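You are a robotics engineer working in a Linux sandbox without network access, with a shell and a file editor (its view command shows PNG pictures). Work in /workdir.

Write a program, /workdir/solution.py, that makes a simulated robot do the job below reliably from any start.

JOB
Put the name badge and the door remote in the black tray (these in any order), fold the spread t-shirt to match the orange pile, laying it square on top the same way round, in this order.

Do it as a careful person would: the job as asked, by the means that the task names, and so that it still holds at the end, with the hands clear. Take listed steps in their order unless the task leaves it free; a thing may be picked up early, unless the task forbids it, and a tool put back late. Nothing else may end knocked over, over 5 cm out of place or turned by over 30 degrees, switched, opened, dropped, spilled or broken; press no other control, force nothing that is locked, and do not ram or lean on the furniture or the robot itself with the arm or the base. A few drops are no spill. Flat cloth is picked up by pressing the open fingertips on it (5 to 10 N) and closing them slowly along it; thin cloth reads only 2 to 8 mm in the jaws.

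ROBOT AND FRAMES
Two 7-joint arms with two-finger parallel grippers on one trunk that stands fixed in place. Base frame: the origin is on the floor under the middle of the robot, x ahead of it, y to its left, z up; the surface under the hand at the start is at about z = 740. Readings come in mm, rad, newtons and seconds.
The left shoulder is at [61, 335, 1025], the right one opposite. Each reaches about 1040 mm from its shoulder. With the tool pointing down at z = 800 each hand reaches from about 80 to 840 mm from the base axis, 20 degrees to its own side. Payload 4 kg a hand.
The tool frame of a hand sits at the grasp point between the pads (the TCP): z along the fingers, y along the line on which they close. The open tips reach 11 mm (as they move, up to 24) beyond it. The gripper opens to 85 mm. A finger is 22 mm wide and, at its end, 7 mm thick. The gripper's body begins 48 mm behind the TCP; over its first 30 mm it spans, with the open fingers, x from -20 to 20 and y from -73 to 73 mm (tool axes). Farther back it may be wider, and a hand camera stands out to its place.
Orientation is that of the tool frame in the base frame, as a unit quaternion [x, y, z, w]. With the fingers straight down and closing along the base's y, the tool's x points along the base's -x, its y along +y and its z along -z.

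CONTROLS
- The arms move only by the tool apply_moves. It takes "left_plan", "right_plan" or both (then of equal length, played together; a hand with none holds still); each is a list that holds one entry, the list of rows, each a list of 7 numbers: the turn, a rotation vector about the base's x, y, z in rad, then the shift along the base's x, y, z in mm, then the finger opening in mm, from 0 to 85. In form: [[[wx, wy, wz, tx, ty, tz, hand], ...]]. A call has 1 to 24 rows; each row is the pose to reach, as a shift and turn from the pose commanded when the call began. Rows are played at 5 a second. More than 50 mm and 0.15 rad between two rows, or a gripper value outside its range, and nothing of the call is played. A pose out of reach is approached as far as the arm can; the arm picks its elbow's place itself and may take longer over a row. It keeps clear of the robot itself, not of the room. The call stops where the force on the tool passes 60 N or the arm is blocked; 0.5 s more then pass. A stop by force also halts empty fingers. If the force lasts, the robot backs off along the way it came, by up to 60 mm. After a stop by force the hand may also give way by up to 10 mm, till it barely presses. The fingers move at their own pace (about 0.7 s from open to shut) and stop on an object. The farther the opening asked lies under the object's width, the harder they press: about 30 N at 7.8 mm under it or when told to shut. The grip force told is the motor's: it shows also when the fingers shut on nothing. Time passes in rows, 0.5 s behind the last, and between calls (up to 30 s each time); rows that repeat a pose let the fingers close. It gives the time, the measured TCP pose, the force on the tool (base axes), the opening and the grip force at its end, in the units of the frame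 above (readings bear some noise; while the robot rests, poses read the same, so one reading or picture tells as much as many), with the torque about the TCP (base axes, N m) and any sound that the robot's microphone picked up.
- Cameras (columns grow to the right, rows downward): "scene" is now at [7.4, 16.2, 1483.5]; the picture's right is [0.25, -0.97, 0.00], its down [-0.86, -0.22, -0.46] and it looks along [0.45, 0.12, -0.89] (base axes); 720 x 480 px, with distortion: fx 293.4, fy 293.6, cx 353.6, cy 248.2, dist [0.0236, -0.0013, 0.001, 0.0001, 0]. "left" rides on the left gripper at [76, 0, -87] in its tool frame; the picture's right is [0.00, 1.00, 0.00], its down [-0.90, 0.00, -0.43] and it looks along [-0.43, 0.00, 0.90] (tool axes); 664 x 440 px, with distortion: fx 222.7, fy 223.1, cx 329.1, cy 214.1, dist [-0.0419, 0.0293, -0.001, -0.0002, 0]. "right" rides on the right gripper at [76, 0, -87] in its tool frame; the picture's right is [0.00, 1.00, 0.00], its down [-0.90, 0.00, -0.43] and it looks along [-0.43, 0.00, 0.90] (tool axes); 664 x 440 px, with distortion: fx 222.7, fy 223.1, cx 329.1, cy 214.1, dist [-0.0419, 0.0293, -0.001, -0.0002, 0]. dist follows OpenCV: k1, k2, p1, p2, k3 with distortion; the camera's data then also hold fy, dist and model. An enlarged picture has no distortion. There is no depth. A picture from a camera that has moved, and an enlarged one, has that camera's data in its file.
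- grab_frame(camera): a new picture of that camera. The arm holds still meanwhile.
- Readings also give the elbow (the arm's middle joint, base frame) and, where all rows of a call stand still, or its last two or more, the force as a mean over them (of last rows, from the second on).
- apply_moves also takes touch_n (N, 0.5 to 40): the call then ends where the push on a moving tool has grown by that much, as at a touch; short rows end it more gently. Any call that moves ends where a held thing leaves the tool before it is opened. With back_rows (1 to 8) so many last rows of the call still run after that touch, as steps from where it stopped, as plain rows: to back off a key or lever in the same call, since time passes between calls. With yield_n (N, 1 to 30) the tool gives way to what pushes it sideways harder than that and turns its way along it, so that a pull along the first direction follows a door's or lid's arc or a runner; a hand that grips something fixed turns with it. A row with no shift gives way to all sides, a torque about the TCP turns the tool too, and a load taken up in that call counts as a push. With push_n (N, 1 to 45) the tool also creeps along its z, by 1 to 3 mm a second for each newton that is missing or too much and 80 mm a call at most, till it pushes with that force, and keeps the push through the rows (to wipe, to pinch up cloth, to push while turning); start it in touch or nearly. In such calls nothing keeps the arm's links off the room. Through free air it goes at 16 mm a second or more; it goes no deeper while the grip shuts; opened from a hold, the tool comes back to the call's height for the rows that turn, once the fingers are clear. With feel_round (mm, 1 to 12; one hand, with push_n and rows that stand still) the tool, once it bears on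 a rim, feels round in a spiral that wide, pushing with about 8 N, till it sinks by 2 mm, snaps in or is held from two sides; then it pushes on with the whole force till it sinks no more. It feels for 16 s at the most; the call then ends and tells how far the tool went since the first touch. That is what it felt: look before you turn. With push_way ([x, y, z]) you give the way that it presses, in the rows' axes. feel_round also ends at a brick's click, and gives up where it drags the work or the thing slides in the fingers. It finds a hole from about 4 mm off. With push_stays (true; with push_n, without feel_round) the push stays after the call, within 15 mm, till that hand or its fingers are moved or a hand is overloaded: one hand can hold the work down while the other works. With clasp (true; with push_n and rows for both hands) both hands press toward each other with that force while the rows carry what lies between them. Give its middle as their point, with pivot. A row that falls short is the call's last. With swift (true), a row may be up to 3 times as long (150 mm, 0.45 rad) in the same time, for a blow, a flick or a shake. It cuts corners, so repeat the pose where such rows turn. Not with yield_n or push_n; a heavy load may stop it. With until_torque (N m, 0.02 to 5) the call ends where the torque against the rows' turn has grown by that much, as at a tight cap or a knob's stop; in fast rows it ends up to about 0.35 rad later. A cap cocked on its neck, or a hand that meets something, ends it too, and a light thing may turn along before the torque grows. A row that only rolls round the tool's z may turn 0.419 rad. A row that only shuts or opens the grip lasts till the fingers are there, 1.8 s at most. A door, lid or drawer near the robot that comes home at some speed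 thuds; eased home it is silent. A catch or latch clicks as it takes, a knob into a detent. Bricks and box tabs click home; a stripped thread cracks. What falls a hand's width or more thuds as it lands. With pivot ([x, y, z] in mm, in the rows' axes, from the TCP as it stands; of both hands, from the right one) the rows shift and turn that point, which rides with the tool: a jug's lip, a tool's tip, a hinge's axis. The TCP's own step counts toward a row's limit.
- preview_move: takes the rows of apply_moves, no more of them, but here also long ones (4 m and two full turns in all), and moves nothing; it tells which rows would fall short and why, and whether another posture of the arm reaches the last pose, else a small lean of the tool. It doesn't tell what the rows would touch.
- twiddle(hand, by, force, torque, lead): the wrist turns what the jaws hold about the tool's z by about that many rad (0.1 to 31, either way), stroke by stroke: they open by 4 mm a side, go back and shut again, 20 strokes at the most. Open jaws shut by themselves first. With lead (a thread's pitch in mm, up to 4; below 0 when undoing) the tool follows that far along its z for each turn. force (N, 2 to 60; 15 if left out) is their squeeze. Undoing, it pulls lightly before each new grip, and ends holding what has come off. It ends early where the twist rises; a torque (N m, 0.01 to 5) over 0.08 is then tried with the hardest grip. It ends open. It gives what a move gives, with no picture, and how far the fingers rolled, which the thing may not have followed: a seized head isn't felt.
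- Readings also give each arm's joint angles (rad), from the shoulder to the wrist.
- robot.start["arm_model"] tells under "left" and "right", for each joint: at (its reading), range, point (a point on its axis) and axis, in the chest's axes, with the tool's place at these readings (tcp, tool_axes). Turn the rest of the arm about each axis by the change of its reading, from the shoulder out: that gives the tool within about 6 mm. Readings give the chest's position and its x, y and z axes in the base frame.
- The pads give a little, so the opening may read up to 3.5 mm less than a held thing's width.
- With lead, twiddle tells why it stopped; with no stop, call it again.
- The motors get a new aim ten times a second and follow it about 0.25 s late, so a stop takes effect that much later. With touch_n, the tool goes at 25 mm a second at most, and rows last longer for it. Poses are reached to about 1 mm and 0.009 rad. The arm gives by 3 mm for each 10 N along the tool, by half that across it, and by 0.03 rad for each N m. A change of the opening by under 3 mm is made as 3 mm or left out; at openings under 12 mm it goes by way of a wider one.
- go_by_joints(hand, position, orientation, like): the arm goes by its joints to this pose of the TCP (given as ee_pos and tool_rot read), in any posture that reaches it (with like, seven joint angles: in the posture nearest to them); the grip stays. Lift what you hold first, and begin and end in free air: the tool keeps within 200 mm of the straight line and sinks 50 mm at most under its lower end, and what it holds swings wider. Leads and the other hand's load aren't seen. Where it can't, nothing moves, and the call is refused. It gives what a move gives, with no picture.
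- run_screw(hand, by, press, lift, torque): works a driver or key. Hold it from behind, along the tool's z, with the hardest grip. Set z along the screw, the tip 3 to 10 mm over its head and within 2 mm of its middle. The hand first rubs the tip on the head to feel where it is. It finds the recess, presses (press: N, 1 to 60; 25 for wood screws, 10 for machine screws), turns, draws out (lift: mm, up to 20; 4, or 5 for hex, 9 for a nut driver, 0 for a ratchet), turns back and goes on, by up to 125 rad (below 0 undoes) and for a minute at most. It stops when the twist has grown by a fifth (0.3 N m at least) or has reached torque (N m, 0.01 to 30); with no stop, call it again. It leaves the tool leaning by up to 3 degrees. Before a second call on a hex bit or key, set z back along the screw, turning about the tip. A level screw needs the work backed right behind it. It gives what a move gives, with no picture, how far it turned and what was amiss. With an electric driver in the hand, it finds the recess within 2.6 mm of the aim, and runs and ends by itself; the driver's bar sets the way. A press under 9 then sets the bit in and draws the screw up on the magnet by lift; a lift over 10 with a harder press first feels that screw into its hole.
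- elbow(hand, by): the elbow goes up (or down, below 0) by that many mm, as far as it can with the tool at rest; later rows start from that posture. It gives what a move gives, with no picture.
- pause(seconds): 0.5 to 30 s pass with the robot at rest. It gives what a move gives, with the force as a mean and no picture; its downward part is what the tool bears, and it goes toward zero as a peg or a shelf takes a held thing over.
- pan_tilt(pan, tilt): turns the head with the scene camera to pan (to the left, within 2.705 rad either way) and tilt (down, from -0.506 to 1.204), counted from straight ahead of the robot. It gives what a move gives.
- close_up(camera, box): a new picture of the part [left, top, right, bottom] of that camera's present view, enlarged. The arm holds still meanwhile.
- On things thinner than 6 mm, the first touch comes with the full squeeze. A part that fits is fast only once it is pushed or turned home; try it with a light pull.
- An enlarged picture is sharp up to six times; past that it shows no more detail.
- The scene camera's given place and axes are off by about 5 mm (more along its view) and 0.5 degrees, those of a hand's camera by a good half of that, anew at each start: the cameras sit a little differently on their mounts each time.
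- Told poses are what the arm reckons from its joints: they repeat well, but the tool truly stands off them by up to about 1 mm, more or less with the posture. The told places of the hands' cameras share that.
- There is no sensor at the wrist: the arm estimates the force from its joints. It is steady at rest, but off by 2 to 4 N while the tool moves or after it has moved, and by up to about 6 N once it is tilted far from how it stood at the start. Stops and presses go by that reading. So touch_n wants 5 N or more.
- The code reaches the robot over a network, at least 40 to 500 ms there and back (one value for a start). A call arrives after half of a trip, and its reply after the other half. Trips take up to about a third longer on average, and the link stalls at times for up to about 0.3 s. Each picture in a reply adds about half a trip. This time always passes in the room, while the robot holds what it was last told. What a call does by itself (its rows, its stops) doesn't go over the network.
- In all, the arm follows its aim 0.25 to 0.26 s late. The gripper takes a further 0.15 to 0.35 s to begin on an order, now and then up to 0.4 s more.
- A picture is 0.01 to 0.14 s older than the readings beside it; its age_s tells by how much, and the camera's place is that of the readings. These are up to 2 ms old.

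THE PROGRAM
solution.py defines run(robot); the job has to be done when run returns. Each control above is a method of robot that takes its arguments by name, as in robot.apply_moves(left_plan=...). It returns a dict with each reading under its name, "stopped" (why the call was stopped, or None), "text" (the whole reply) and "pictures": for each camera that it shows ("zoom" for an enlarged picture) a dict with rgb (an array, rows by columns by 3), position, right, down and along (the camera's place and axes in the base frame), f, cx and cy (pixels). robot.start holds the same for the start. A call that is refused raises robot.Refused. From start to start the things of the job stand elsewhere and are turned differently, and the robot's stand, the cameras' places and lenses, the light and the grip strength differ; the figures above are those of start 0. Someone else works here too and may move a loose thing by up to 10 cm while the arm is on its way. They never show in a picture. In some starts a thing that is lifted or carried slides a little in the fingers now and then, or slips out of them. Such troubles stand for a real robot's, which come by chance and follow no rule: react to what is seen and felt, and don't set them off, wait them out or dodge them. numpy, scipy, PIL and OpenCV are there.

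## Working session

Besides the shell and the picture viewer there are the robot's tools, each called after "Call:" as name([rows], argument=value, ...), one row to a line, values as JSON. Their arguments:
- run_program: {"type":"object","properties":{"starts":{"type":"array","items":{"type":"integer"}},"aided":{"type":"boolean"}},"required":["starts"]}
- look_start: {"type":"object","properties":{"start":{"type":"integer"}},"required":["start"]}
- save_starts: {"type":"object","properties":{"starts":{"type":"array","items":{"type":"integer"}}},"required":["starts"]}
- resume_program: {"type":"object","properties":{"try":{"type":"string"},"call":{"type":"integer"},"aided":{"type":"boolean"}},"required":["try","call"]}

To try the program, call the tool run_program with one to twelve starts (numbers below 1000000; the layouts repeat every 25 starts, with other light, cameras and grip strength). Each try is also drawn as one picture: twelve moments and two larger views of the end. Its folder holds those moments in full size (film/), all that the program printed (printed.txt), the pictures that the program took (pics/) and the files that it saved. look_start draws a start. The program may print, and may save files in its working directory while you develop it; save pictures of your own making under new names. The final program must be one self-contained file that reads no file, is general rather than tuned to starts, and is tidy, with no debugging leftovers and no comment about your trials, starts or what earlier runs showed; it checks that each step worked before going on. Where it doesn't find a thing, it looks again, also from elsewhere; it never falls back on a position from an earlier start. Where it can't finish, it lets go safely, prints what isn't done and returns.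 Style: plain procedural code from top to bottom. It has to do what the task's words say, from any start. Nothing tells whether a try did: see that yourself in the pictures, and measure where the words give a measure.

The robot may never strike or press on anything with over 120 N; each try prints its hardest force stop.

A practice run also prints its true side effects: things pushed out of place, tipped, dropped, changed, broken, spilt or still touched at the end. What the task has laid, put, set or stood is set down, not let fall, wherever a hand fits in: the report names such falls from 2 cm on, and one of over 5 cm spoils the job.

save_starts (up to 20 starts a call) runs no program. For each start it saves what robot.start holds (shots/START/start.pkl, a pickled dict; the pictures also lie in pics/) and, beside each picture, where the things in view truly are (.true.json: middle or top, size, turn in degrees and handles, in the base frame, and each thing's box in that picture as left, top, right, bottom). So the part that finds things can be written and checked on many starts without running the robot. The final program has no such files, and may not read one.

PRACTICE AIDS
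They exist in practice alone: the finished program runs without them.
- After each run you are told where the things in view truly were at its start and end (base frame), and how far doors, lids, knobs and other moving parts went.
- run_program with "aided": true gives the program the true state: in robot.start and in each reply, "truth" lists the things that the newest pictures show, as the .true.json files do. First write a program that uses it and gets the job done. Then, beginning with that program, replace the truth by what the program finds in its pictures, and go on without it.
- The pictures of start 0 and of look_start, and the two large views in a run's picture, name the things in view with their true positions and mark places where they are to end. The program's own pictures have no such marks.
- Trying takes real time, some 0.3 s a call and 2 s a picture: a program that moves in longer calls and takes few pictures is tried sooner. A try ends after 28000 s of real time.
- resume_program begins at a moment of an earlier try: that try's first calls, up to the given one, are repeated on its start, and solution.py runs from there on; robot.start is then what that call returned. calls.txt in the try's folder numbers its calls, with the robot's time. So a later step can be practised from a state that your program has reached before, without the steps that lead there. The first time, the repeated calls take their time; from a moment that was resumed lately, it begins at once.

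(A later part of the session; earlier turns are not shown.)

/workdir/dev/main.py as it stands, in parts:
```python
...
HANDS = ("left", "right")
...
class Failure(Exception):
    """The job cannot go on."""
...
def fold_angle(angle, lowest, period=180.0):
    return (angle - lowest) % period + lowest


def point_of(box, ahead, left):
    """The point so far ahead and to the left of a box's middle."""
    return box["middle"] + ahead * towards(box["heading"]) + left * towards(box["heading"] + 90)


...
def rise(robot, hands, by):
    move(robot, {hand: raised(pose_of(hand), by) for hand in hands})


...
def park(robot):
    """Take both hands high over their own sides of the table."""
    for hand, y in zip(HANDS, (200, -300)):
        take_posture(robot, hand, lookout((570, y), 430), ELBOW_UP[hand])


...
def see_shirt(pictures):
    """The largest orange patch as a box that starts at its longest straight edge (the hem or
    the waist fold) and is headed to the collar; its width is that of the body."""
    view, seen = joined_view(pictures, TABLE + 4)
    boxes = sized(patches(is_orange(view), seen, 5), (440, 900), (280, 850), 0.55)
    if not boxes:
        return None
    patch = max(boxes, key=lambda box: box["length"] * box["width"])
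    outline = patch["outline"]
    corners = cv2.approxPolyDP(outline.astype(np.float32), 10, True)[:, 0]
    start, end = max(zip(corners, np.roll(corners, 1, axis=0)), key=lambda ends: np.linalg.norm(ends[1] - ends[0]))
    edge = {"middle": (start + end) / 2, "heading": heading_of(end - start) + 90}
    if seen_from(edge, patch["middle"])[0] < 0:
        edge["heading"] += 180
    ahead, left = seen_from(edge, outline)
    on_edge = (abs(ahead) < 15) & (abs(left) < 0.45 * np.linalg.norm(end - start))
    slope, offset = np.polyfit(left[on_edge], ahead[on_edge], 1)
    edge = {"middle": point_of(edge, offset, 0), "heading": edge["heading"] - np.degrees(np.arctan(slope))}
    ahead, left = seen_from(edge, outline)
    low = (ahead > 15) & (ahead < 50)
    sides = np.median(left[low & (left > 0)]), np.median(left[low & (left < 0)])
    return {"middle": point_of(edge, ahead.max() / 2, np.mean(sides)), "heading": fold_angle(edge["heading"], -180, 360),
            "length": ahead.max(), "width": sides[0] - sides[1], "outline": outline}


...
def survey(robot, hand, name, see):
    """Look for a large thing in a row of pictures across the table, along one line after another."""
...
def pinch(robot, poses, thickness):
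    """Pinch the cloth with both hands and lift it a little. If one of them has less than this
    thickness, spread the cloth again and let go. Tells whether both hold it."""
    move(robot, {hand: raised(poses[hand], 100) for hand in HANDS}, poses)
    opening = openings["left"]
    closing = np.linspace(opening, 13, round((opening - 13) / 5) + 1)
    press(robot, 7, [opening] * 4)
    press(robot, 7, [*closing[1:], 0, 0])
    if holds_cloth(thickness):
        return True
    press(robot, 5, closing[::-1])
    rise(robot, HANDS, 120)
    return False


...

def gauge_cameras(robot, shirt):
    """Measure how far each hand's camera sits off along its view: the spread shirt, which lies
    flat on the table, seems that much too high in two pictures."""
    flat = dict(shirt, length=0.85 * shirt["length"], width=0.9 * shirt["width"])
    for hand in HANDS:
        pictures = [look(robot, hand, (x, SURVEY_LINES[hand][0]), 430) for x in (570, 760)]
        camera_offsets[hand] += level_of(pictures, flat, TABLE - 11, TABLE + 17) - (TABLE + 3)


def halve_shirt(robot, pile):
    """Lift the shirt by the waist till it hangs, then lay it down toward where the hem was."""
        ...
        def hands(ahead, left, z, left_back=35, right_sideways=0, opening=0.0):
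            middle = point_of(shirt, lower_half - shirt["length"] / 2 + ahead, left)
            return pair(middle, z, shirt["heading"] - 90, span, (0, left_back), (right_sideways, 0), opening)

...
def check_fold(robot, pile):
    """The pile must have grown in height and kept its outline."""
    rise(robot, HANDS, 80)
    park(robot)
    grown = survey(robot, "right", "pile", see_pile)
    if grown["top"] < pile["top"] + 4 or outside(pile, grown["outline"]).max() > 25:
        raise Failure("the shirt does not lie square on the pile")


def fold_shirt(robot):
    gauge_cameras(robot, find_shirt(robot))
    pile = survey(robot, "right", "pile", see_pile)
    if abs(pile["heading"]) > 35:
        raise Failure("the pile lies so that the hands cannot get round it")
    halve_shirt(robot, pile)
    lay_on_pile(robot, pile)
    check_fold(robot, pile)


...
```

View /workdir/dev/v.png

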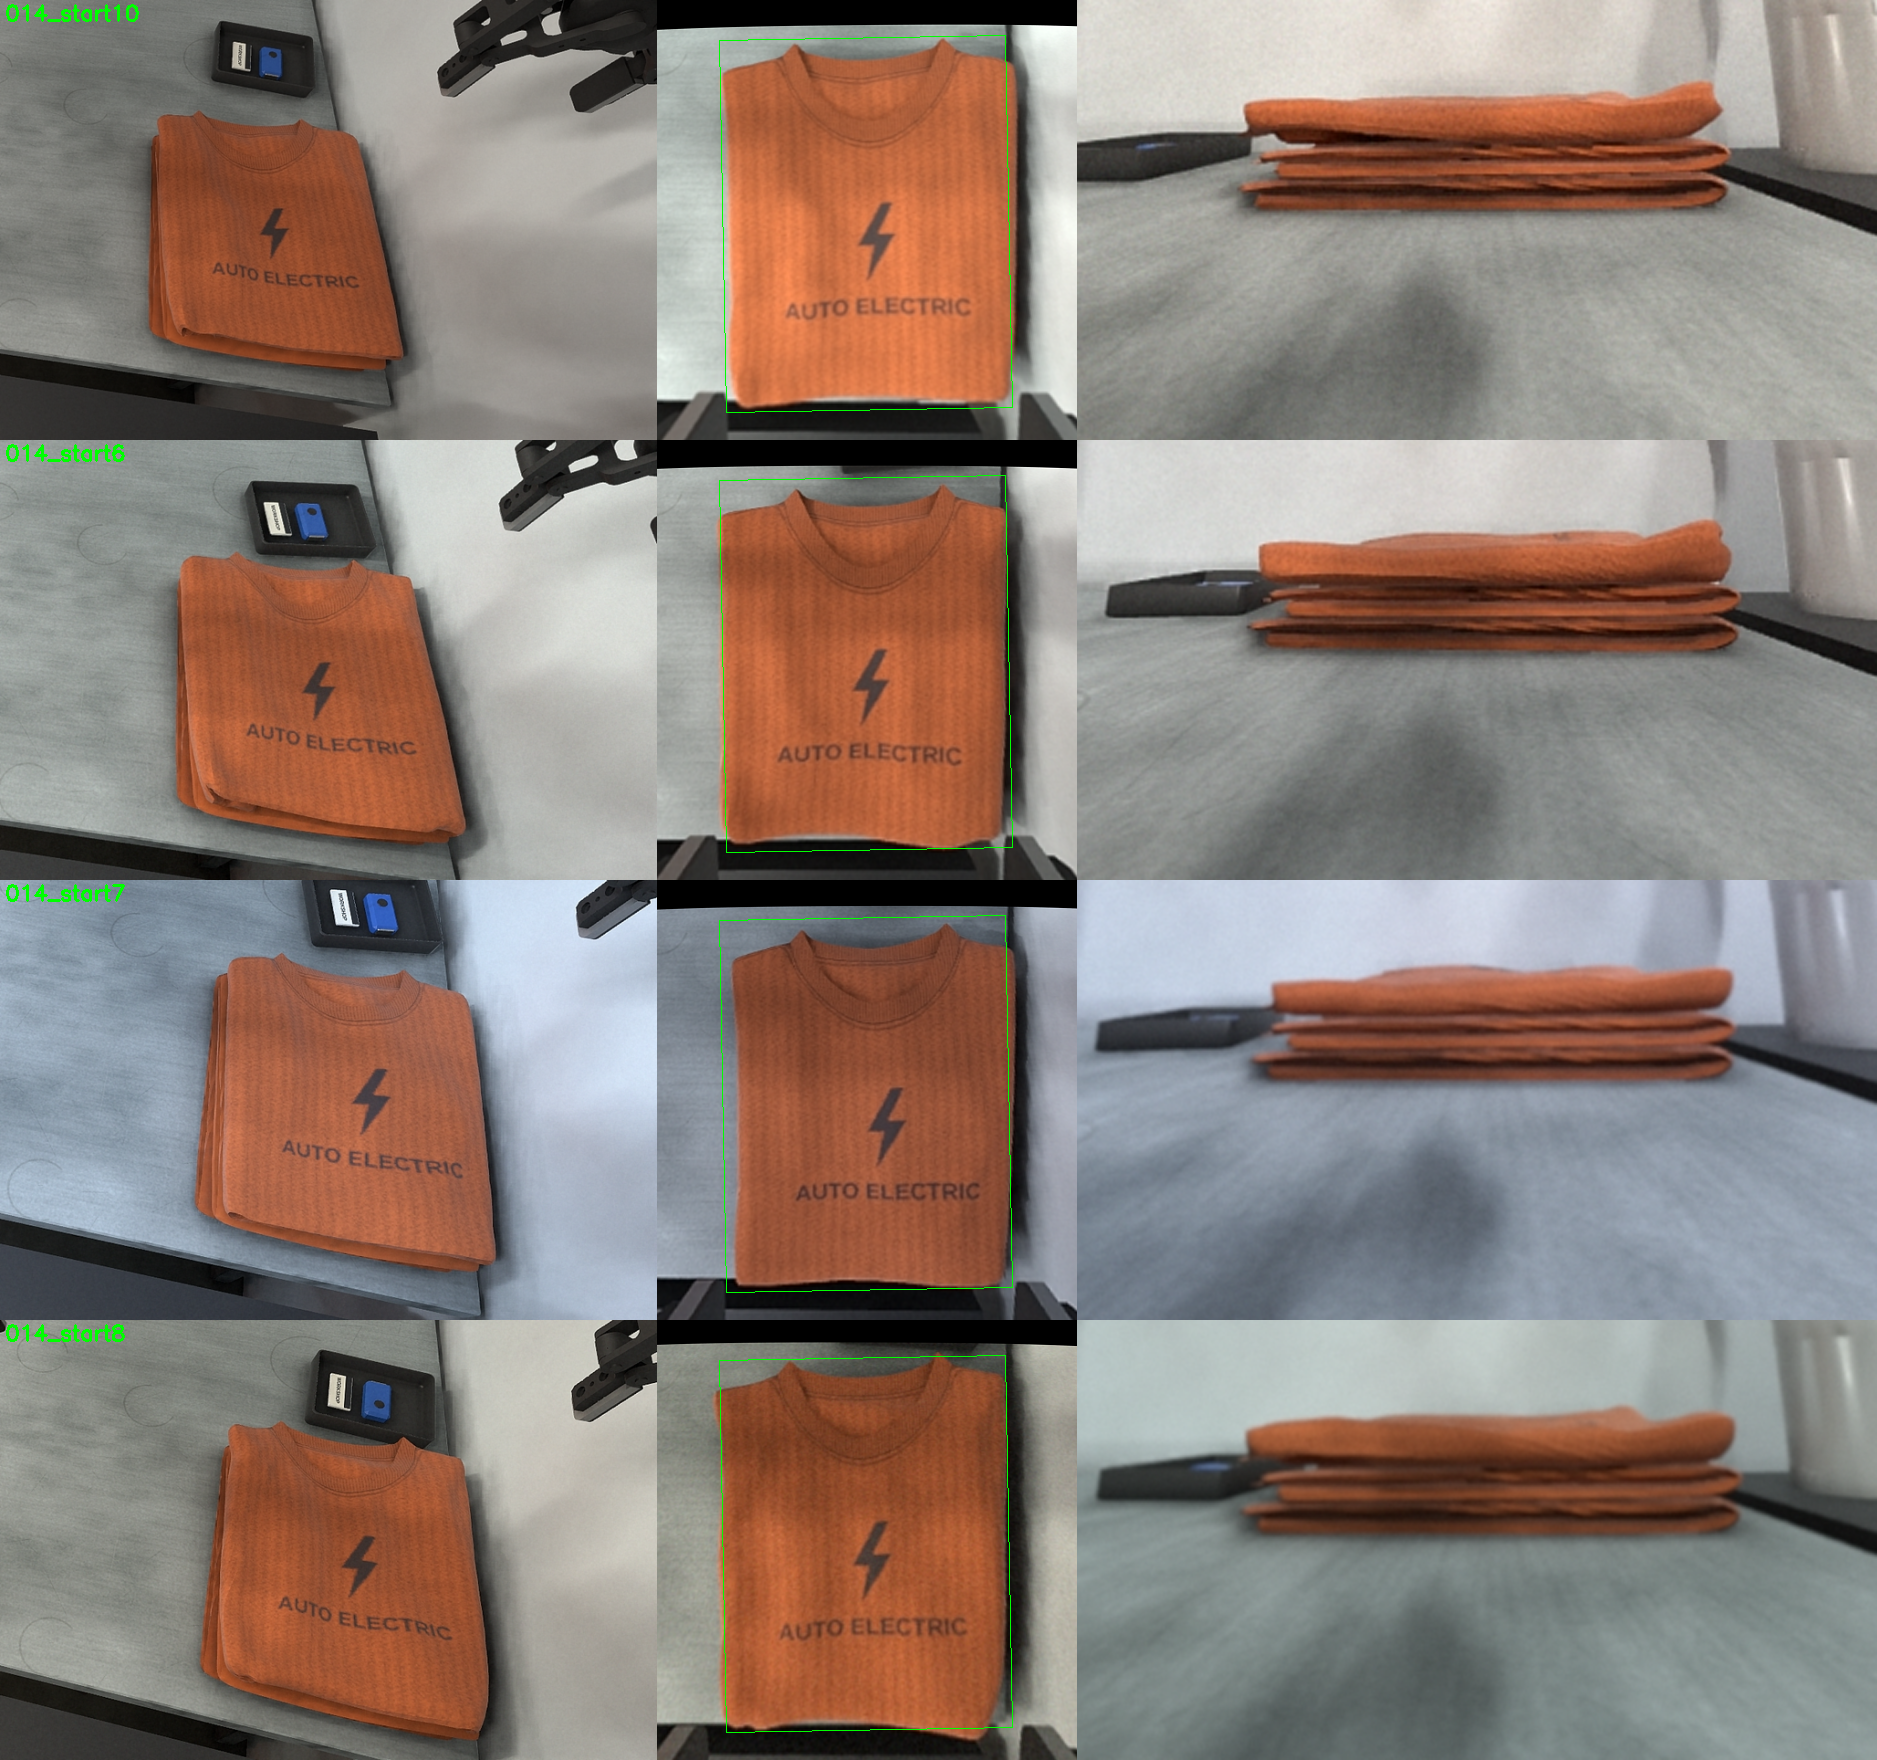

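```bash
cd /workdir && python3 - <<'E'
s=open('dev/main.py').read()
def rep(a,b):
    global s
    assert s.count(a)==1,(a,s.count(a))
    s=s.replace(a,b)
rep('''    return {"middle": point_of(edge, ahead.max() / 2, np.mean(sides)), "heading": fold_angle(edge["heading"], -180, 360),
            "length": ahead.max(), "width": sides[0] - sides[1], "outline": outline}
''','''    return {"middle": point_of(edge, ahead.max() / 2, np.mean(sides)), "length": ahead.max(),
            "heading": fold_angle(edge["heading"], -180, 360), "width": sides[0] - sides[1]}
''')
rep('''    """Pinch the cloth with both hands and lift it a little. If one of them has less than this
    thickness, spread the cloth again and let go. Tells whether both hold it."""''','''    """Pinch the cloth with both hands. If one of them has less than this thickness, spread the
    cloth again and let go. Tells whether both hold it."""''')
rep('''def gauge_cameras(''','''def find_pile(robot):
    park(robot)
    pile = survey(robot, "right", "pile", see_pile)
    if abs(pile["heading"]) > 35:
        raise Failure("the pile lies so that the hands cannot get round it")
    return pile


def gauge_cameras(''')
rep('''    rise(robot, HANDS, 80)
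    park(robot)
    grown = survey(robot, "right", "pile", see_pile)
''','''    rise(robot, HANDS, 80)
    grown = find_pile(robot)
''')
rep('''    pile = survey(robot, "right", "pile", see_pile)
    if abs(pile["heading"]) > 35:
        raise Failure("the pile lies so that the hands cannot get round it")
    halve_shirt(robot, pile)
    lay_on_pile''','''    halve_shirt(robot, find_pile(robot))
    pile = find_pile(robot)
    lay_on_pile''')
open('dev/main.py','w').write(s)
E
awk 'length>120' dev/main.py; sed -n 1,48p dev/main.py; sed -n 275,362p dev/main.py;  sed -n 560,640p dev/main.py; cp dev/main.py solution.py; python3 -c "import solution"
```

```text
"""Put the name badge and the door remote in the tray, then fold the t-shirt onto the pile.

The shirt is folded in two goes, each time pinched with both hands on the line that becomes
a crease. First it is lifted by the waist and laid down with its lower half underneath. Then
it is lifted by one side and laid on the pile to and fro, which folds both sides under.

Lengths are in mm and angles in degrees, in the base frame. A heading is a direction on the
table. A pose is (place of the shut fingertips, rotation of the tool, opening). A box is a
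dict with middle, heading, length and width.
"""
from itertools import product

import cv2
import numpy as np
from scipy.spatial.transform import Rotation

TABLE = 740.0
HANDS = ("left", "right")
SHOULDER = {"left": np.array([61.0, 335.0, 1025.0]), "right": np.array([61.0, -335.0, 1025.0])}
# Joint angles that keep the elbows off the wall on the robot's right.
ELBOW_UP = {"left": [0.40, 0.17, 0.06, 1.62, 0.06, 1.15, -0.36],
            "right": [0.14, 0.12, 0.07, 1.68, 0.01, 1.13, -0.08]}
RIGHT_ELBOW_IN = [0.38, 0.46, 0.47, 1.64, -0.29, 0.78, 0.19]
TIP = 23.0  # from the TCP to the shut fingertips
HAND = 333.0  # from the fingertips to the wrist
REACH = 722.0  # from the shoulder to the wrist
OPEN = 85.0
FINGER_WIDTH, FINGER_THICKNESS = 22.0, 7.0

BADGE, REMOTE, TRAY = (60.0, 30.0, 13.0), (62.0, 34.0, 16.0), (160.0, 120.0, 28.0)  # length, width, height
BADGE_CLIP = (44.0, 18.0)
TRAY_WALL, TRAY_FLOOR = 5.0, 4.0
GRIP_HEIGHT = 5.0  # of the fingertips over what a thing rests on
TWO_LAYERS, FOUR_LAYERS = 2.0, 5.6  # the least that so much pinched cloth reads in the jaws

MAP_CORNER, MAP_SIZE = np.array([170, -530]), (860, 1260)  # the table, drawn at 1 mm a pixel
SEARCH_SPOTS = [(720, -300), (740, -380), (620, -200), (820, -250), (420, -300), (700, 0), (420, 0)]
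SURVEY_LINES = {"left": (200, 60, 340), "right": (-190, -300, -90)}

readings = {}
openings = {}
camera_offsets = {}


class Failure(Exception):
    """The job cannot go on."""


    return found


def sized(boxes, lengths, widths, fill):
    return [box for box in boxes if lengths[0] < box["length"] < lengths[1]
            and widths[0] < box["width"] < widths[1] and box["fill"] > fill]


def values_at(image, points):
    columns, rows = np.clip(np.round(points - MAP_CORNER).astype(int), 0, np.subtract(MAP_SIZE, 1)).T
    return image[rows, columns].astype(float)


def mean_over(image, box):
    return values_at(image, [point_of(box, a * box["length"], b * box["width"])
                             for a in np.linspace(-0.4, 0.4, 21) for b in (-0.3, -0.15, 0, 0.15, 0.3)]).mean()


def is_orange(view):
    return view[..., 1] < 0.71 * view[..., 0]


def is_blue(view):
    return (view[..., 0] < 0.58 * view[..., 2]) & (view[..., 1] < 0.78 * view[..., 2])


def see_remote(picture):
    (low, seen), (high, _) = top_view(picture, TABLE + 5), top_view(picture, TABLE + REMOTE[2])
    boxes = sized(patches(is_blue(low) & is_blue(high), seen, 5), (42, 80), (12, 48), 0.7)
    return max(boxes, key=lambda box: box["length"] * box["width"], default=None)


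def badge_face(view, seen):
    """A small white plate with lettering. The dark stripe along one long edge is part of it."""
    lettered = np.minimum(view.min(axis=2), 255)
    white = morph(lettered, cv2.MORPH_CLOSE, 7).astype(np.float32)
    ground = morph(lettered, cv2.MORPH_OPEN, 41).astype(np.float32)
    brightest = morph(white, cv2.MORPH_DILATE, 25).astype(np.float32)
    table = np.median(lettered[seen & ~is_orange(view)])
    masks = [white > ground + np.maximum(share * (brightest - ground), 0.2 * ground + 5) for share in (0.6, 0.45)]
    boxes = [box for mask in masks for box in sized(patches(mask, seen, 9), (50, 76), (14, 39), 0.75)
             if mean_over(white, box) > max(1.016 * mean_over(lettered, box), table)]
    if not boxes:
        return None
    badge = max(boxes, key=lambda box: mean_over(white - ground, box))
    beside = {side: mean_over(view.mean(axis=2), dict(
        badge, middle=point_of(badge, 0, side * (badge["width"] / 2 + 4)), width=3)) for side in (1, -1)}
    dark = max(min(beside.values()) + 20, 0.35 * mean_over(white, badge))
    dark_sides = [side for side in beside if beside[side] < dark]
    stripe = max(BADGE[1] - badge["width"], 0)
    return dict(badge, middle=point_of(badge, 0, stripe * sum(dark_sides) / 2),
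                width=badge["width"] + stripe * len(dark_sides))


def badge_back(view, seen):
    """The dark clip in the middle of a badge that lies face down."""
    brightness = np.minimum(view.max(axis=2), 255)
    ground = morph(brightness, cv2.MORPH_CLOSE, 27)
    boxes = [box for box in sized(patches(brightness < 0.75 * ground, seen, 9), (41, 55), (15, 24), 0.88)
             if np.quantile(values_at(brightness, outline_of(box, 2)), 0.1) > 1.25 * mean_over(brightness, box)]
    clip = max(boxes, key=lambda box: box["fill"], default=None)
    return clip and dict(clip, length=BADGE[0], width=BADGE[1])


def see_badge(picture):
    view, seen = top_view(picture, TABLE + BADGE[2])
    return badge_face(view, seen) or badge_back(view, seen)


def see_tray(picture):
    """The dark patch that is most like the tray, with the tray's outline fitted to its edge."""
    (low, seen), (high, _) = top_view(picture, TABLE + 2), top_view(picture, TABLE + TRAY[2])
    brightness = np.maximum(low.max(axis=2), high.max(axis=2))
    table = np.median(brightness[seen & ~is_orange(low)])
    boxes = [box for share in np.arange(0.3, 0.85, 0.05)
             for box in sized(patches(brightness < share * table, seen, 5), (135, 185), (100, 140), 0.85)]
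    if not boxes:
        return None
    tray = min(boxes, key=lambda box: abs(box["length"] - TRAY[0]) + abs(box["width"] - TRAY[1]) - 200 * box["fill"])
    tray.update(length=TRAY[0], width=TRAY[1])
    shade = np.minimum(brightness, 1.7 * np.median(values_at(brightness, outline_of(tray, -10))))
    for step in (6, 4, 3, 2, 1, 1, 1):
        nearby = [dict(tray, middle=point_of(tray, ahead, left), heading=tray["heading"] + turn / 2)
                  for ahead, left, turn in product((0, -step, step), repeat=3)]
        tray = max(nearby, key=lambda box: np.mean(values_at(shade, outline_of(box, step + 1.5))
                                                   - values_at(shade, outline_of(box, -step - 1.5))))
    return tray

    return outside(tray, thing["outline"]).max() < tolerance


def fill_tray(robot):
    """Look, and take what is not in the tray there, till both things have been seen in it.
    This also makes good a thing that was moved or that slipped out of the fingers."""
    kinds = {"name badge": (see_badge, BADGE + BADGE_CLIP), "door remote": (see_remote, REMOTE)}
    tried_at = {name: [] for name in kinds}
    things = {}
    while True:
        take_posture(robot, "right", lookout(SEARCH_SPOTS[0], 330), RIGHT_ELBOW_IN)
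        tray, picture = find(robot, "tray", see_tray)
        in_view = {name: see(picture) for name, (see, _) in kinds.items()}
        things.update({name: thing for name, thing in in_view.items() if thing})
        left_out = [name for name in kinds
                    if name not in things or not lies_in(tray, things[name], 2 if len(tried_at[name]) < 5 else 7)]
        if not left_out:
            return
        name = min(left_out, key=lambda name: (in_view[name] is None, len(tried_at[name])))
        if len(tried_at[name]) == 12:
            raise Failure(f"the {name} could not be put in the tray")
        see, sizes = kinds[name]
        thing = things[name] = in_view[name] or find(robot, name, see)[0]
        others = [things[other] for other in things if other != name]
        misses = sum(np.linalg.norm(place - thing["middle"]) < 8 for place in tried_at[name])
        tried_at[name].append(thing["middle"])
        if misses % 3 == 2 and outside(tray, thing["middle"]) > 12:
            draw_out(robot, thing)
        elif not lies_in(tray, thing, 2):
            grips = grips_of(thing, tray, others)
            grip = grips[misses % len(grips)]
            grasp = pick_up(robot, see, sizes, thing, grip)
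            if grasp:
                put_in_tray(robot, tray, thing, grip, grasp, others)


# ---------------------------------------------------------------- the shirt

def pair(middle, z, heading, span, left_lean=(0, 0), right_lean=(0, 0), opening=0.0):
    """Poses of both hands on a level line, the left one ahead."""
    half = span / 2 * towards(heading)
    return {"left": (np.array([*(middle + half), z]), attitude(heading, *left_lean), opening),
            "right": (np.array([*(middle - half), z]), attitude(heading, *right_lean), opening)}


def press(robot, force, widths):
    """Keep both hands pressed on the cloth while the fingers go through these openings."""
    poses = {hand: pose_of(hand) for hand in HANDS}
    stop = play(robot, [{hand: opened(poses[hand], width) for hand in HANDS} for width in widths],
                push_n=force, push_way=[0, 0, -1])
    if stop:
        raise Failure(f"pressing on the cloth was stopped: {stop}")


def pinch(robot, poses, thickness):
    """Pinch the cloth with both hands. If one of them has less than this thickness, spread the
    cloth again and let go. Tells whether both hold it."""
    move(robot, {hand: raised(poses[hand], 100) for hand in HANDS}, poses)
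    opening = openings["left"]
    closing = np.linspace(opening, 13, round((opening - 13) / 5) + 1)
    press(robot, 7, [opening] * 4)
    press(robot, 7, [*closing[1:], 0, 0])
    if holds_cloth(thickness):
        return True
    press(robot, 5, closing[::-1])
    rise(robot, HANDS, 120)
    return False


def carry_cloth(robot, thickness, step, *goals):
    move(robot, *goals, step=step)
    if not holds_cloth(0.7 * thickness):
        raise Failure("the shirt slipped out of the fingers")


def find_shirt(robot):
    park(robot)
    shirt = survey(robot, "left", "shirt", see_shirt)
    if abs(shirt["heading"] - 90) > 35:
        raise Failure("the shirt lies so that the hands cannot get round it")
    return shirt
```

Call:
run_program(starts=[6055,7106,8157,9208,10259,11310,12361,13412,14463,15514,16565,17617])

```text
start 6055: the program ran to its end; ended at 225 s after 107 calls; force stops 0; side effects: none; picture: runs/023_start6055/film.png
truly, at the start (base frame, mm): name badge middle [640.0, -216.0, 746.0], turned -73.0 degrees; black tray top [724.0, -368.0, 744.0], turned -89.0 degrees; door remote middle [750.0, -220.0, 748.0], turned -42.0 degrees; orange t-shirt middle [592.0, 205.0, 742.0], its own corners (two of the hem, then the upper outer ends) [[353.0, -168.0, 742.0], [850.0, -155.0, 742.0], [949.0, 397.0, 741.0], [225.0, 378.0, 741.0]], the middle of its top edge [583.0, 519.0, 742.0], 100% lying open; folded orange t-shirt middle [406.0, -329.0, 769.0], turned -89.0 degrees; folded orange t-shirt middle [411.0, -322.0, 750.0], turned -91.0 degrees; black tray middle [724.0, -368.0, 754.0], turned -89.0 degrees
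truly, at the end (base frame, mm): name badge middle [723.0, -399.0, 750.0], turned 2.0 degrees; black tray top [724.0, -368.0, 744.0], turned -89.0 degrees; door remote middle [718.0, -348.0, 752.0], turned 1.0 degrees; orange t-shirt middle [396.0, -336.0, 791.0], its own corners (two of the hem, then the upper outer ends) [[535.0, -275.0, 780.0], [503.0, -361.0, 784.0], [456.0, -272.0, 780.0], [465.0, -361.0, 785.0]], the middle of its top edge [586.0, -342.0, 781.0], 30% lying open; black tray middle [724.0, -368.0, 754.0], turned -89.0 degrees; folded orange t-shirt middle [406.0, -329.0, 769.0], turned -89.0 degrees; folded orange t-shirt middle [411.0, -322.0, 750.0], turned -91.0 degrees
The badge and the remote are in the tray, and the shirt is folded on the pile.

start 7106: the program ran to its end; ended at 230 s after 107 calls; force stops 0; side effects: none; picture: runs/023_start7106/film.png
truly, at the start (base frame, mm): name badge middle [658.0, -201.0, 746.0], turned -114.0 degrees; black tray top [689.0, -376.0, 744.0], turned -85.0 degrees; door remote middle [732.0, -220.0, 748.0], turned -68.0 degrees; orange t-shirt middle [592.0, 205.0, 742.0], its own corners (two of the hem, then the upper outer ends) [[353.0, -168.0, 742.0], [850.0, -155.0, 742.0], [949.0, 397.0, 741.0], [225.0, 378.0, 741.0]], the middle of its top edge [583.0, 519.0, 742.0], 100% lying open; folded orange t-shirt middle [406.0, -329.0, 769.0], turned -89.0 degrees; folded orange t-shirt middle [411.0, -322.0, 750.0], turned -91.0 degrees; black tray middle [689.0, -376.0, 754.0], turned -85.0 degrees
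truly, at the end (base frame, mm): name badge middle [691.0, -403.0, 750.0], turned -175.0 degrees; black tray top [689.0, -376.0, 744.0], turned -85.0 degrees; door remote middle [699.0, -342.0, 752.0], turned 6.0 degrees; orange t-shirt middle [392.0, -331.0, 791.0], its own corners (two of the hem, then the upper outer ends) [[547.0, -264.0, 781.0], [524.0, -363.0, 781.0], [463.0, -271.0, 780.0], [445.0, -368.0, 789.0]], the middle of its top edge [572.0, -331.0, 781.0], 28% lying open; black tray middle [689.0, -376.0, 754.0], turned -85.0 degrees; folded orange t-shirt middle [406.0, -329.0, 769.0], turned -89.0 degrees; folded orange t-shirt middle [411.0, -322.0, 750.0], turned -91.0 degrees
The badge and the remote are in the tray, and the shirt is folded on the pile.

start 8157: the program ran to its end; ended at 245 s after 107 calls; force stops 0; side effects: none; picture: runs/023_start8157/film.png
truly, at the start (base frame, mm): name badge middle [660.0, -239.0, 746.0], turned -118.0 degrees; black tray top [709.0, -384.0, 744.0], turned -82.0 degrees; door remote middle [763.0, -233.0, 748.0], turned -61.0 degrees; orange t-shirt middle [592.0, 205.0, 742.0], its own corners (two of the hem, then the upper outer ends) [[353.0, -168.0, 742.0], [850.0, -155.0, 742.0], [949.0, 397.0, 741.0], [225.0, 378.0, 741.0]], the middle of its top edge [583.0, 519.0, 742.0], 100% lying open; folded orange t-shirt middle [406.0, -329.0, 769.0], turned -89.0 degrees; folded orange t-shirt middle [411.0, -322.0, 750.0], turned -91.0 degrees; black tray middle [709.0, -384.0, 754.0], turned -82.0 degrees
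truly, at the end (base frame, mm): name badge middle [707.0, -411.0, 750.0], turned -172.0 degrees; black tray top [709.0, -384.0, 744.0], turned -82.0 degrees; door remote middle [697.0, -350.0, 752.0], turned 8.0 degrees; orange t-shirt middle [395.0, -327.0, 792.0], its own corners (two of the hem, then the upper outer ends) [[549.0, -274.0, 780.0], [544.0, -349.0, 781.0], [456.0, -251.0, 780.0], [446.0, -365.0, 789.0]], the middle of its top edge [575.0, -337.0, 781.0], 28% lying open; black tray middle [709.0, -384.0, 754.0], turned -82.0 degrees; folded orange t-shirt middle [406.0, -329.0, 769.0], turned -89.0 degrees; folded orange t-shirt middle [411.0, -322.0, 750.0], turned -91.0 degrees
The badge and the remote are in the tray, and the shirt is folded on the pile.

start 9208: the program ran to its end; ended at 250 s after 107 calls; force stops 0; side effects: none; picture: runs/023_start9208/film.png
truly, at the start (base frame, mm): name badge middle [642.0, -217.0, 746.0], turned -110.0 degrees; black tray top [684.0, -379.0, 744.0], turned -94.0 degrees; door remote middle [780.0, -230.0, 748.0], turned -97.0 degrees; orange t-shirt middle [592.0, 205.0, 742.0], its own corners (two of the hem, then the upper outer ends) [[353.0, -169.0, 742.0], [850.0, -156.0, 742.0], [949.0, 397.0, 741.0], [225.0, 378.0, 741.0]], the middle of its top edge [583.0, 518.0, 742.0], 100% lying open; folded orange t-shirt middle [406.0, -329.0, 769.0], turned -89.0 degrees; folded orange t-shirt middle [411.0, -323.0, 750.0], turned -91.0 degrees; black tray middle [684.0, -379.0, 754.0], turned -94.0 degrees
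truly, at the end (base frame, mm): name badge middle [683.0, -406.0, 750.0], turned 177.0 degrees; black tray top [684.0, -379.0, 744.0], turned -94.0 degrees; door remote middle [687.0, -347.0, 752.0], turned 176.0 degrees; orange t-shirt middle [388.0, -332.0, 790.0], its own corners (two of the hem, then the upper outer ends) [[537.0, -278.0, 781.0], [522.0, -380.0, 780.0], [445.0, -284.0, 780.0], [439.0, -371.0, 784.0]], the middle of its top edge [571.0, -323.0, 781.0], 30% lying open; black tray middle [684.0, -379.0, 754.0], turned -94.0 degrees; folded orange t-shirt middle [406.0, -329.0, 769.0], turned -89.0 degrees; folded orange t-shirt middle [411.0, -323.0, 750.0], turned -91.0 degrees
The badge and the remote are in the tray, and the shirt is folded on the pile.

start 10259: the program ran to its end; ended at 227 s after 107 calls; force stops 0; side effects: none; picture: runs/023_start10259/film.png
truly, at the start (base frame, mm): name badge middle [691.0, -216.0, 746.0], turned -93.0 degrees; black tray top [713.0, -371.0, 744.0], turned -86.0 degrees; door remote middle [779.0, -222.0, 748.0], turned -90.0 degrees; orange t-shirt middle [592.0, 205.0, 742.0], its own corners (two of the hem, then the upper outer ends) [[353.0, -168.0, 742.0], [850.0, -155.0, 742.0], [949.0, 397.0, 741.0], [225.0, 378.0, 741.0]], the middle of its top edge [583.0, 519.0, 742.0], 100% lying open; folded orange t-shirt middle [406.0, -329.0, 769.0], turned -89.0 degrees; folded orange t-shirt middle [411.0, -322.0, 750.0], turned -91.0 degrees; black tray middle [713.0, -371.0, 754.0], turned -86.0 degrees
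truly, at the end (base frame, mm): name badge middle [714.0, -393.0, 750.0], turned -176.0 degrees; black tray top [713.0, -371.0, 744.0], turned -87.0 degrees; door remote middle [695.0, -334.0, 752.0], turned -176.0 degrees; orange t-shirt middle [391.0, -330.0, 791.0], its own corners (two of the hem, then the upper outer ends) [[536.0, -266.0, 781.0], [537.0, -392.0, 781.0], [450.0, -286.0, 780.0], [446.0, -370.0, 786.0]], the middle of its top edge [573.0, -323.0, 781.0], 30% lying open; black tray middle [713.0, -371.0, 754.0], turned -87.0 degrees; folded orange t-shirt middle [406.0, -329.0, 769.0], turned -89.0 degrees; folded orange t-shirt middle [411.0, -322.0, 750.0], turned -91.0 degrees
The badge and the remote are in the tray, and the shirt is folded on the pile.

start 11310: the program ran to its end; ended at 235 s after 107 calls; force stops 0; side effects: none; picture: runs/023_start11310/film.png
truly, at the start (base frame, mm): name badge middle [664.0, -222.0, 746.0], turned -93.0 degrees; black tray top [746.0, -374.0, 744.0], turned -96.0 degrees; door remote middle [769.0, -231.0, 748.0], turned -57.0 degrees; orange t-shirt middle [592.0, 205.0, 742.0], its own corners (two of the hem, then the upper outer ends) [[353.0, -169.0, 742.0], [850.0, -156.0, 742.0], [949.0, 397.0, 741.0], [225.0, 378.0, 741.0]], the middle of its top edge [583.0, 518.0, 742.0], 100% lying open; folded orange t-shirt middle [406.0, -329.0, 769.0], turned -89.0 degrees; folded orange t-shirt middle [411.0, -323.0, 750.0], turned -91.0 degrees; black tray middle [746.0, -374.0, 754.0], turned -96.0 degrees
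truly, at the end (base frame, mm): name badge middle [743.0, -401.0, 750.0], turned 175.0 degrees; black tray top [746.0, -374.0, 744.0], turned -96.0 degrees; door remote middle [746.0, -341.0, 752.0], turned -5.0 degrees; orange t-shirt middle [402.0, -328.0, 791.0], its own corners (two of the hem, then the upper outer ends) [[553.0, -273.0, 781.0], [555.0, -359.0, 781.0], [464.0, -264.0, 780.0], [451.0, -365.0, 794.0]], the middle of its top edge [581.0, -330.0, 784.0], 28% lying open; black tray middle [746.0, -374.0, 754.0], turned -96.0 degrees; folded orange t-shirt middle [406.0, -329.0, 769.0], turned -89.0 degrees; folded orange t-shirt middle [411.0, -323.0, 750.0], turned -91.0 degrees
The badge and the remote are in the tray, and the shirt is folded on the pile.

start 12361: the program ran to its end; ended at 242 s after 107 calls; force stops 0; side effects: none; picture: runs/023_start12361/film.png
truly, at the start (base frame, mm): name badge middle [655.0, -208.0, 746.0], turned -128.0 degrees; black tray top [688.0, -388.0, 744.0], turned -87.0 degrees; door remote middle [758.0, -235.0, 748.0], turned -38.0 degrees; orange t-shirt middle [592.0, 205.0, 742.0], its own corners (two of the hem, then the upper outer ends) [[353.0, -169.0, 742.0], [850.0, -156.0, 742.0], [949.0, 397.0, 741.0], [225.0, 378.0, 741.0]], the middle of its top edge [583.0, 518.0, 742.0], 100% lying open; folded orange t-shirt middle [406.0, -329.0, 769.0], turned -89.0 degrees; folded orange t-shirt middle [411.0, -323.0, 750.0], turned -91.0 degrees; black tray middle [688.0, -388.0, 754.0], turned -87.0 degrees
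truly, at the end (base frame, mm): name badge middle [690.0, -414.0, 750.0], turned -177.0 degrees; black tray top [689.0, -388.0, 744.0], turned -87.0 degrees; door remote middle [700.0, -354.0, 752.0], turned 4.0 degrees; orange t-shirt middle [391.0, -329.0, 791.0], its own corners (two of the hem, then the upper outer ends) [[535.0, -263.0, 781.0], [520.0, -364.0, 781.0], [458.0, -275.0, 780.0], [449.0, -363.0, 784.0]], the middle of its top edge [577.0, -326.0, 781.0], 30% lying open; black tray middle [689.0, -388.0, 754.0], turned -87.0 degrees; folded orange t-shirt middle [406.0, -329.0, 769.0], turned -89.0 degrees; folded orange t-shirt middle [411.0, -323.0, 750.0], turned -91.0 degrees
The badge and the remote are in the tray, and the shirt is folded on the pile.

start 13412: the program ran to its end; ended at 247 s after 107 calls; force stops 0; side effects: none; picture: runs/023_start13412/film.png
truly, at the start (base frame, mm): name badge middle [686.0, -231.0, 746.0], turned -118.0 degrees; black tray top [703.0, -376.0, 744.0], turned -90.0 degrees; door remote middle [753.0, -218.0, 748.0], turned -95.0 degrees; orange t-shirt middle [592.0, 205.0, 742.0], its own corners (two of the hem, then the upper outer ends) [[353.0, -169.0, 742.0], [850.0, -156.0, 742.0], [949.0, 397.0, 741.0], [225.0, 378.0, 741.0]], the middle of its top edge [583.0, 518.0, 742.0], 100% lying open; folded orange t-shirt middle [406.0, -329.0, 769.0], turned -89.0 degrees; folded orange t-shirt middle [411.0, -323.0, 750.0], turned -91.0 degrees; black tray middle [703.0, -376.0, 754.0], turned -90.0 degrees
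truly, at the end (base frame, mm): name badge middle [702.0, -401.0, 750.0], turned -180.0 degrees; black tray top [703.0, -376.0, 744.0], turned -90.0 degrees; door remote middle [689.0, -341.0, 752.0], turned 180.0 degrees; orange t-shirt middle [386.0, -326.0, 791.0], its own corners (two of the hem, then the upper outer ends) [[525.0, -276.0, 780.0], [520.0, -351.0, 780.0], [448.0, -263.0, 780.0], [450.0, -360.0, 798.0]], the middle of its top edge [568.0, -330.0, 781.0], 30% lying open; black tray middle [703.0, -376.0, 754.0], turned -90.0 degrees; folded orange t-shirt middle [406.0, -329.0, 769.0], turned -89.0 degrees; folded orange t-shirt middle [411.0, -323.0, 750.0], turned -91.0 degrees
The badge and the remote are in the tray, and the shirt is folded on the pile.

start 14463: the program ran to its end; ended at 257 s after 119 calls; force stops 0; side effects: none; picture: runs/023_start14463/film.png
truly, at the start (base frame, mm): name badge middle [647.0, -209.0, 746.0], turned -119.0 degrees; black tray top [764.0, -372.0, 744.0], turned -84.0 degrees; door remote middle [713.0, -219.0, 748.0], turned -96.0 degrees; orange t-shirt middle [592.0, 205.0, 742.0], its own corners (two of the hem, then the upper outer ends) [[353.0, -168.0, 742.0], [850.0, -155.0, 742.0], [949.0, 397.0, 741.0], [225.0, 378.0, 741.0]], the middle of its top edge [583.0, 519.0, 742.0], 100% lying open; folded orange t-shirt middle [406.0, -329.0, 769.0], turned -89.0 degrees; folded orange t-shirt middle [411.0, -322.0, 750.0], turned -91.0 degrees; black tray middle [764.0, -372.0, 754.0], turned -84.0 degrees
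truly, at the end (base frame, mm): name badge middle [768.0, -401.0, 750.0], turned -174.0 degrees; black tray top [764.0, -372.0, 744.0], turned -84.0 degrees; door remote middle [754.0, -343.0, 752.0], turned -174.0 degrees; orange t-shirt middle [392.0, -333.0, 793.0], its own corners (two of the hem, then the upper outer ends) [[531.0, -293.0, 781.0], [517.0, -350.0, 781.0], [456.0, -269.0, 780.0], [466.0, -372.0, 790.0]], the middle of its top edge [569.0, -338.0, 785.0], 28% lying open; folded orange t-shirt middle [406.0, -329.0, 769.0], turned -89.0 degrees; folded orange t-shirt middle [411.0, -322.0, 750.0], turned -91.0 degrees; black tray middle [764.0, -372.0, 754.0], turned -84.0 degrees
The badge and the remote are in the tray, and the shirt is folded on the pile.

start 15514: the program ran to its end; ended at 251 s after 107 calls; force stops 0; side effects: none; picture: runs/023_start15514/film.png
truly, at the start (base frame, mm): name badge middle [678.0, -205.0, 746.0], turned -104.0 degrees; black tray top [684.0, -375.0, 744.0], turned -87.0 degrees; door remote middle [765.0, -237.0, 748.0], turned -46.0 degrees; orange t-shirt middle [592.0, 205.0, 742.0], its own corners (two of the hem, then the upper outer ends) [[353.0, -169.0, 742.0], [850.0, -156.0, 742.0], [949.0, 397.0, 741.0], [225.0, 378.0, 741.0]], the middle of its top edge [583.0, 518.0, 742.0], 100% lying open; folded orange t-shirt middle [406.0, -329.0, 769.0], turned -89.0 degrees; folded orange t-shirt middle [411.0, -323.0, 750.0], turned -91.0 degrees; black tray middle [684.0, -375.0, 754.0], turned -87.0 degrees
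truly, at the end (base frame, mm): name badge middle [685.0, -404.0, 750.0], turned -177.0 degrees; black tray top [684.0, -375.0, 744.0], turned -87.0 degrees; door remote middle [692.0, -346.0, 752.0], turned 4.0 degrees; orange t-shirt middle [392.0, -335.0, 792.0], its own corners (two of the hem, then the upper outer ends) [[493.0, -268.0, 784.0], [526.0, -358.0, 780.0], [447.0, -275.0, 780.0], [452.0, -375.0, 793.0]], the middle of its top edge [573.0, -340.0, 781.0], 29% lying open; black tray middle [684.0, -375.0, 754.0], turned -87.0 degrees; folded orange t-shirt middle [406.0, -329.0, 769.0], turned -89.0 degrees; folded orange t-shirt middle [411.0, -323.0, 750.0], turned -91.0 degrees
The badge and the remote are in the tray, and the shirt is folded on the pile.

start 16565: the program ran to its end; ended at 244 s after 107 calls; force stops 0; side effects: none; picture: runs/023_start16565/film.png
truly, at the start (base frame, mm): name badge middle [654.0, -235.0, 746.0], turned -111.0 degrees; black tray top [708.0, -378.0, 744.0], turned -87.0 degrees; door remote middle [759.0, -195.0, 748.0], turned -91.0 degrees; orange t-shirt middle [592.0, 205.0, 742.0], its own corners (two of the hem, then the upper outer ends) [[353.0, -169.0, 742.0], [850.0, -156.0, 742.0], [949.0, 397.0, 741.0], [225.0, 378.0, 741.0]], the middle of its top edge [583.0, 518.0, 742.0], 100% lying open; folded orange t-shirt middle [406.0, -329.0, 769.0], turned -89.0 degrees; folded orange t-shirt middle [411.0, -323.0, 750.0], turned -91.0 degrees; black tray middle [708.0, -378.0, 754.0], turned -87.0 degrees
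truly, at the end (base frame, mm): name badge middle [709.0, -408.0, 750.0], turned -177.0 degrees; black tray top [708.0, -378.0, 744.0], turned -87.0 degrees; door remote middle [707.0, -352.0, 752.0], turned -177.0 degrees; orange t-shirt middle [393.0, -338.0, 792.0], its own corners (two of the hem, then the upper outer ends) [[543.0, -277.0, 780.0], [532.0, -364.0, 781.0], [446.0, -275.0, 780.0], [448.0, -374.0, 791.0]], the middle of its top edge [575.0, -349.0, 781.0], 29% lying open; black tray middle [708.0, -378.0, 754.0], turned -87.0 degrees; folded orange t-shirt middle [406.0, -329.0, 769.0], turned -89.0 degrees; folded orange t-shirt middle [411.0, -323.0, 750.0], turned -91.0 degrees
The badge and the remote are in the tray, and the shirt is folded on the pile.

start 17617: the program ran to its end; ended at 244 s after 120 calls; force stops 0; side effects: none; picture: runs/023_start17617/film.png
truly, at the start (base frame, mm): name badge middle [660.0, -218.0, 746.0], turned -116.0 degrees; black tray top [747.0, -378.0, 744.0], turned -103.0 degrees; door remote middle [746.0, -220.0, 748.0], turned -52.0 degrees; orange t-shirt middle [592.0, 205.0, 742.0], its own corners (two of the hem, then the upper outer ends) [[353.0, -168.0, 742.0], [850.0, -155.0, 742.0], [949.0, 397.0, 741.0], [225.0, 378.0, 741.0]], the middle of its top edge [583.0, 519.0, 742.0], 100% lying open; folded orange t-shirt middle [406.0, -329.0, 769.0], turned -89.0 degrees; folded orange t-shirt middle [411.0, -322.0, 750.0], turned -91.0 degrees; black tray middle [747.0, -378.0, 754.0], turned -103.0 degrees
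truly, at the end (base frame, mm): name badge middle [741.0, -404.0, 750.0], turned 167.0 degrees; black tray top [747.0, -378.0, 744.0], turned -103.0 degrees; door remote middle [739.0, -343.0, 752.0], turned -13.0 degrees; orange t-shirt middle [378.0, -332.0, 791.0], its own corners (two of the hem, then the upper outer ends) [[520.0, -276.0, 781.0], [504.0, -350.0, 780.0], [435.0, -260.0, 780.0], [445.0, -366.0, 788.0]], the middle of its top edge [566.0, -338.0, 781.0], 29% lying open; folded orange t-shirt middle [406.0, -329.0, 769.0], turned -89.0 degrees; folded orange t-shirt middle [411.0, -322.0, 750.0], turned -91.0 degrees; black tray middle [747.0, -378.0, 754.0], turned -103.0 degrees
Not done: fold the shirt onto the pile (the pile is nowhere to be seen).
```

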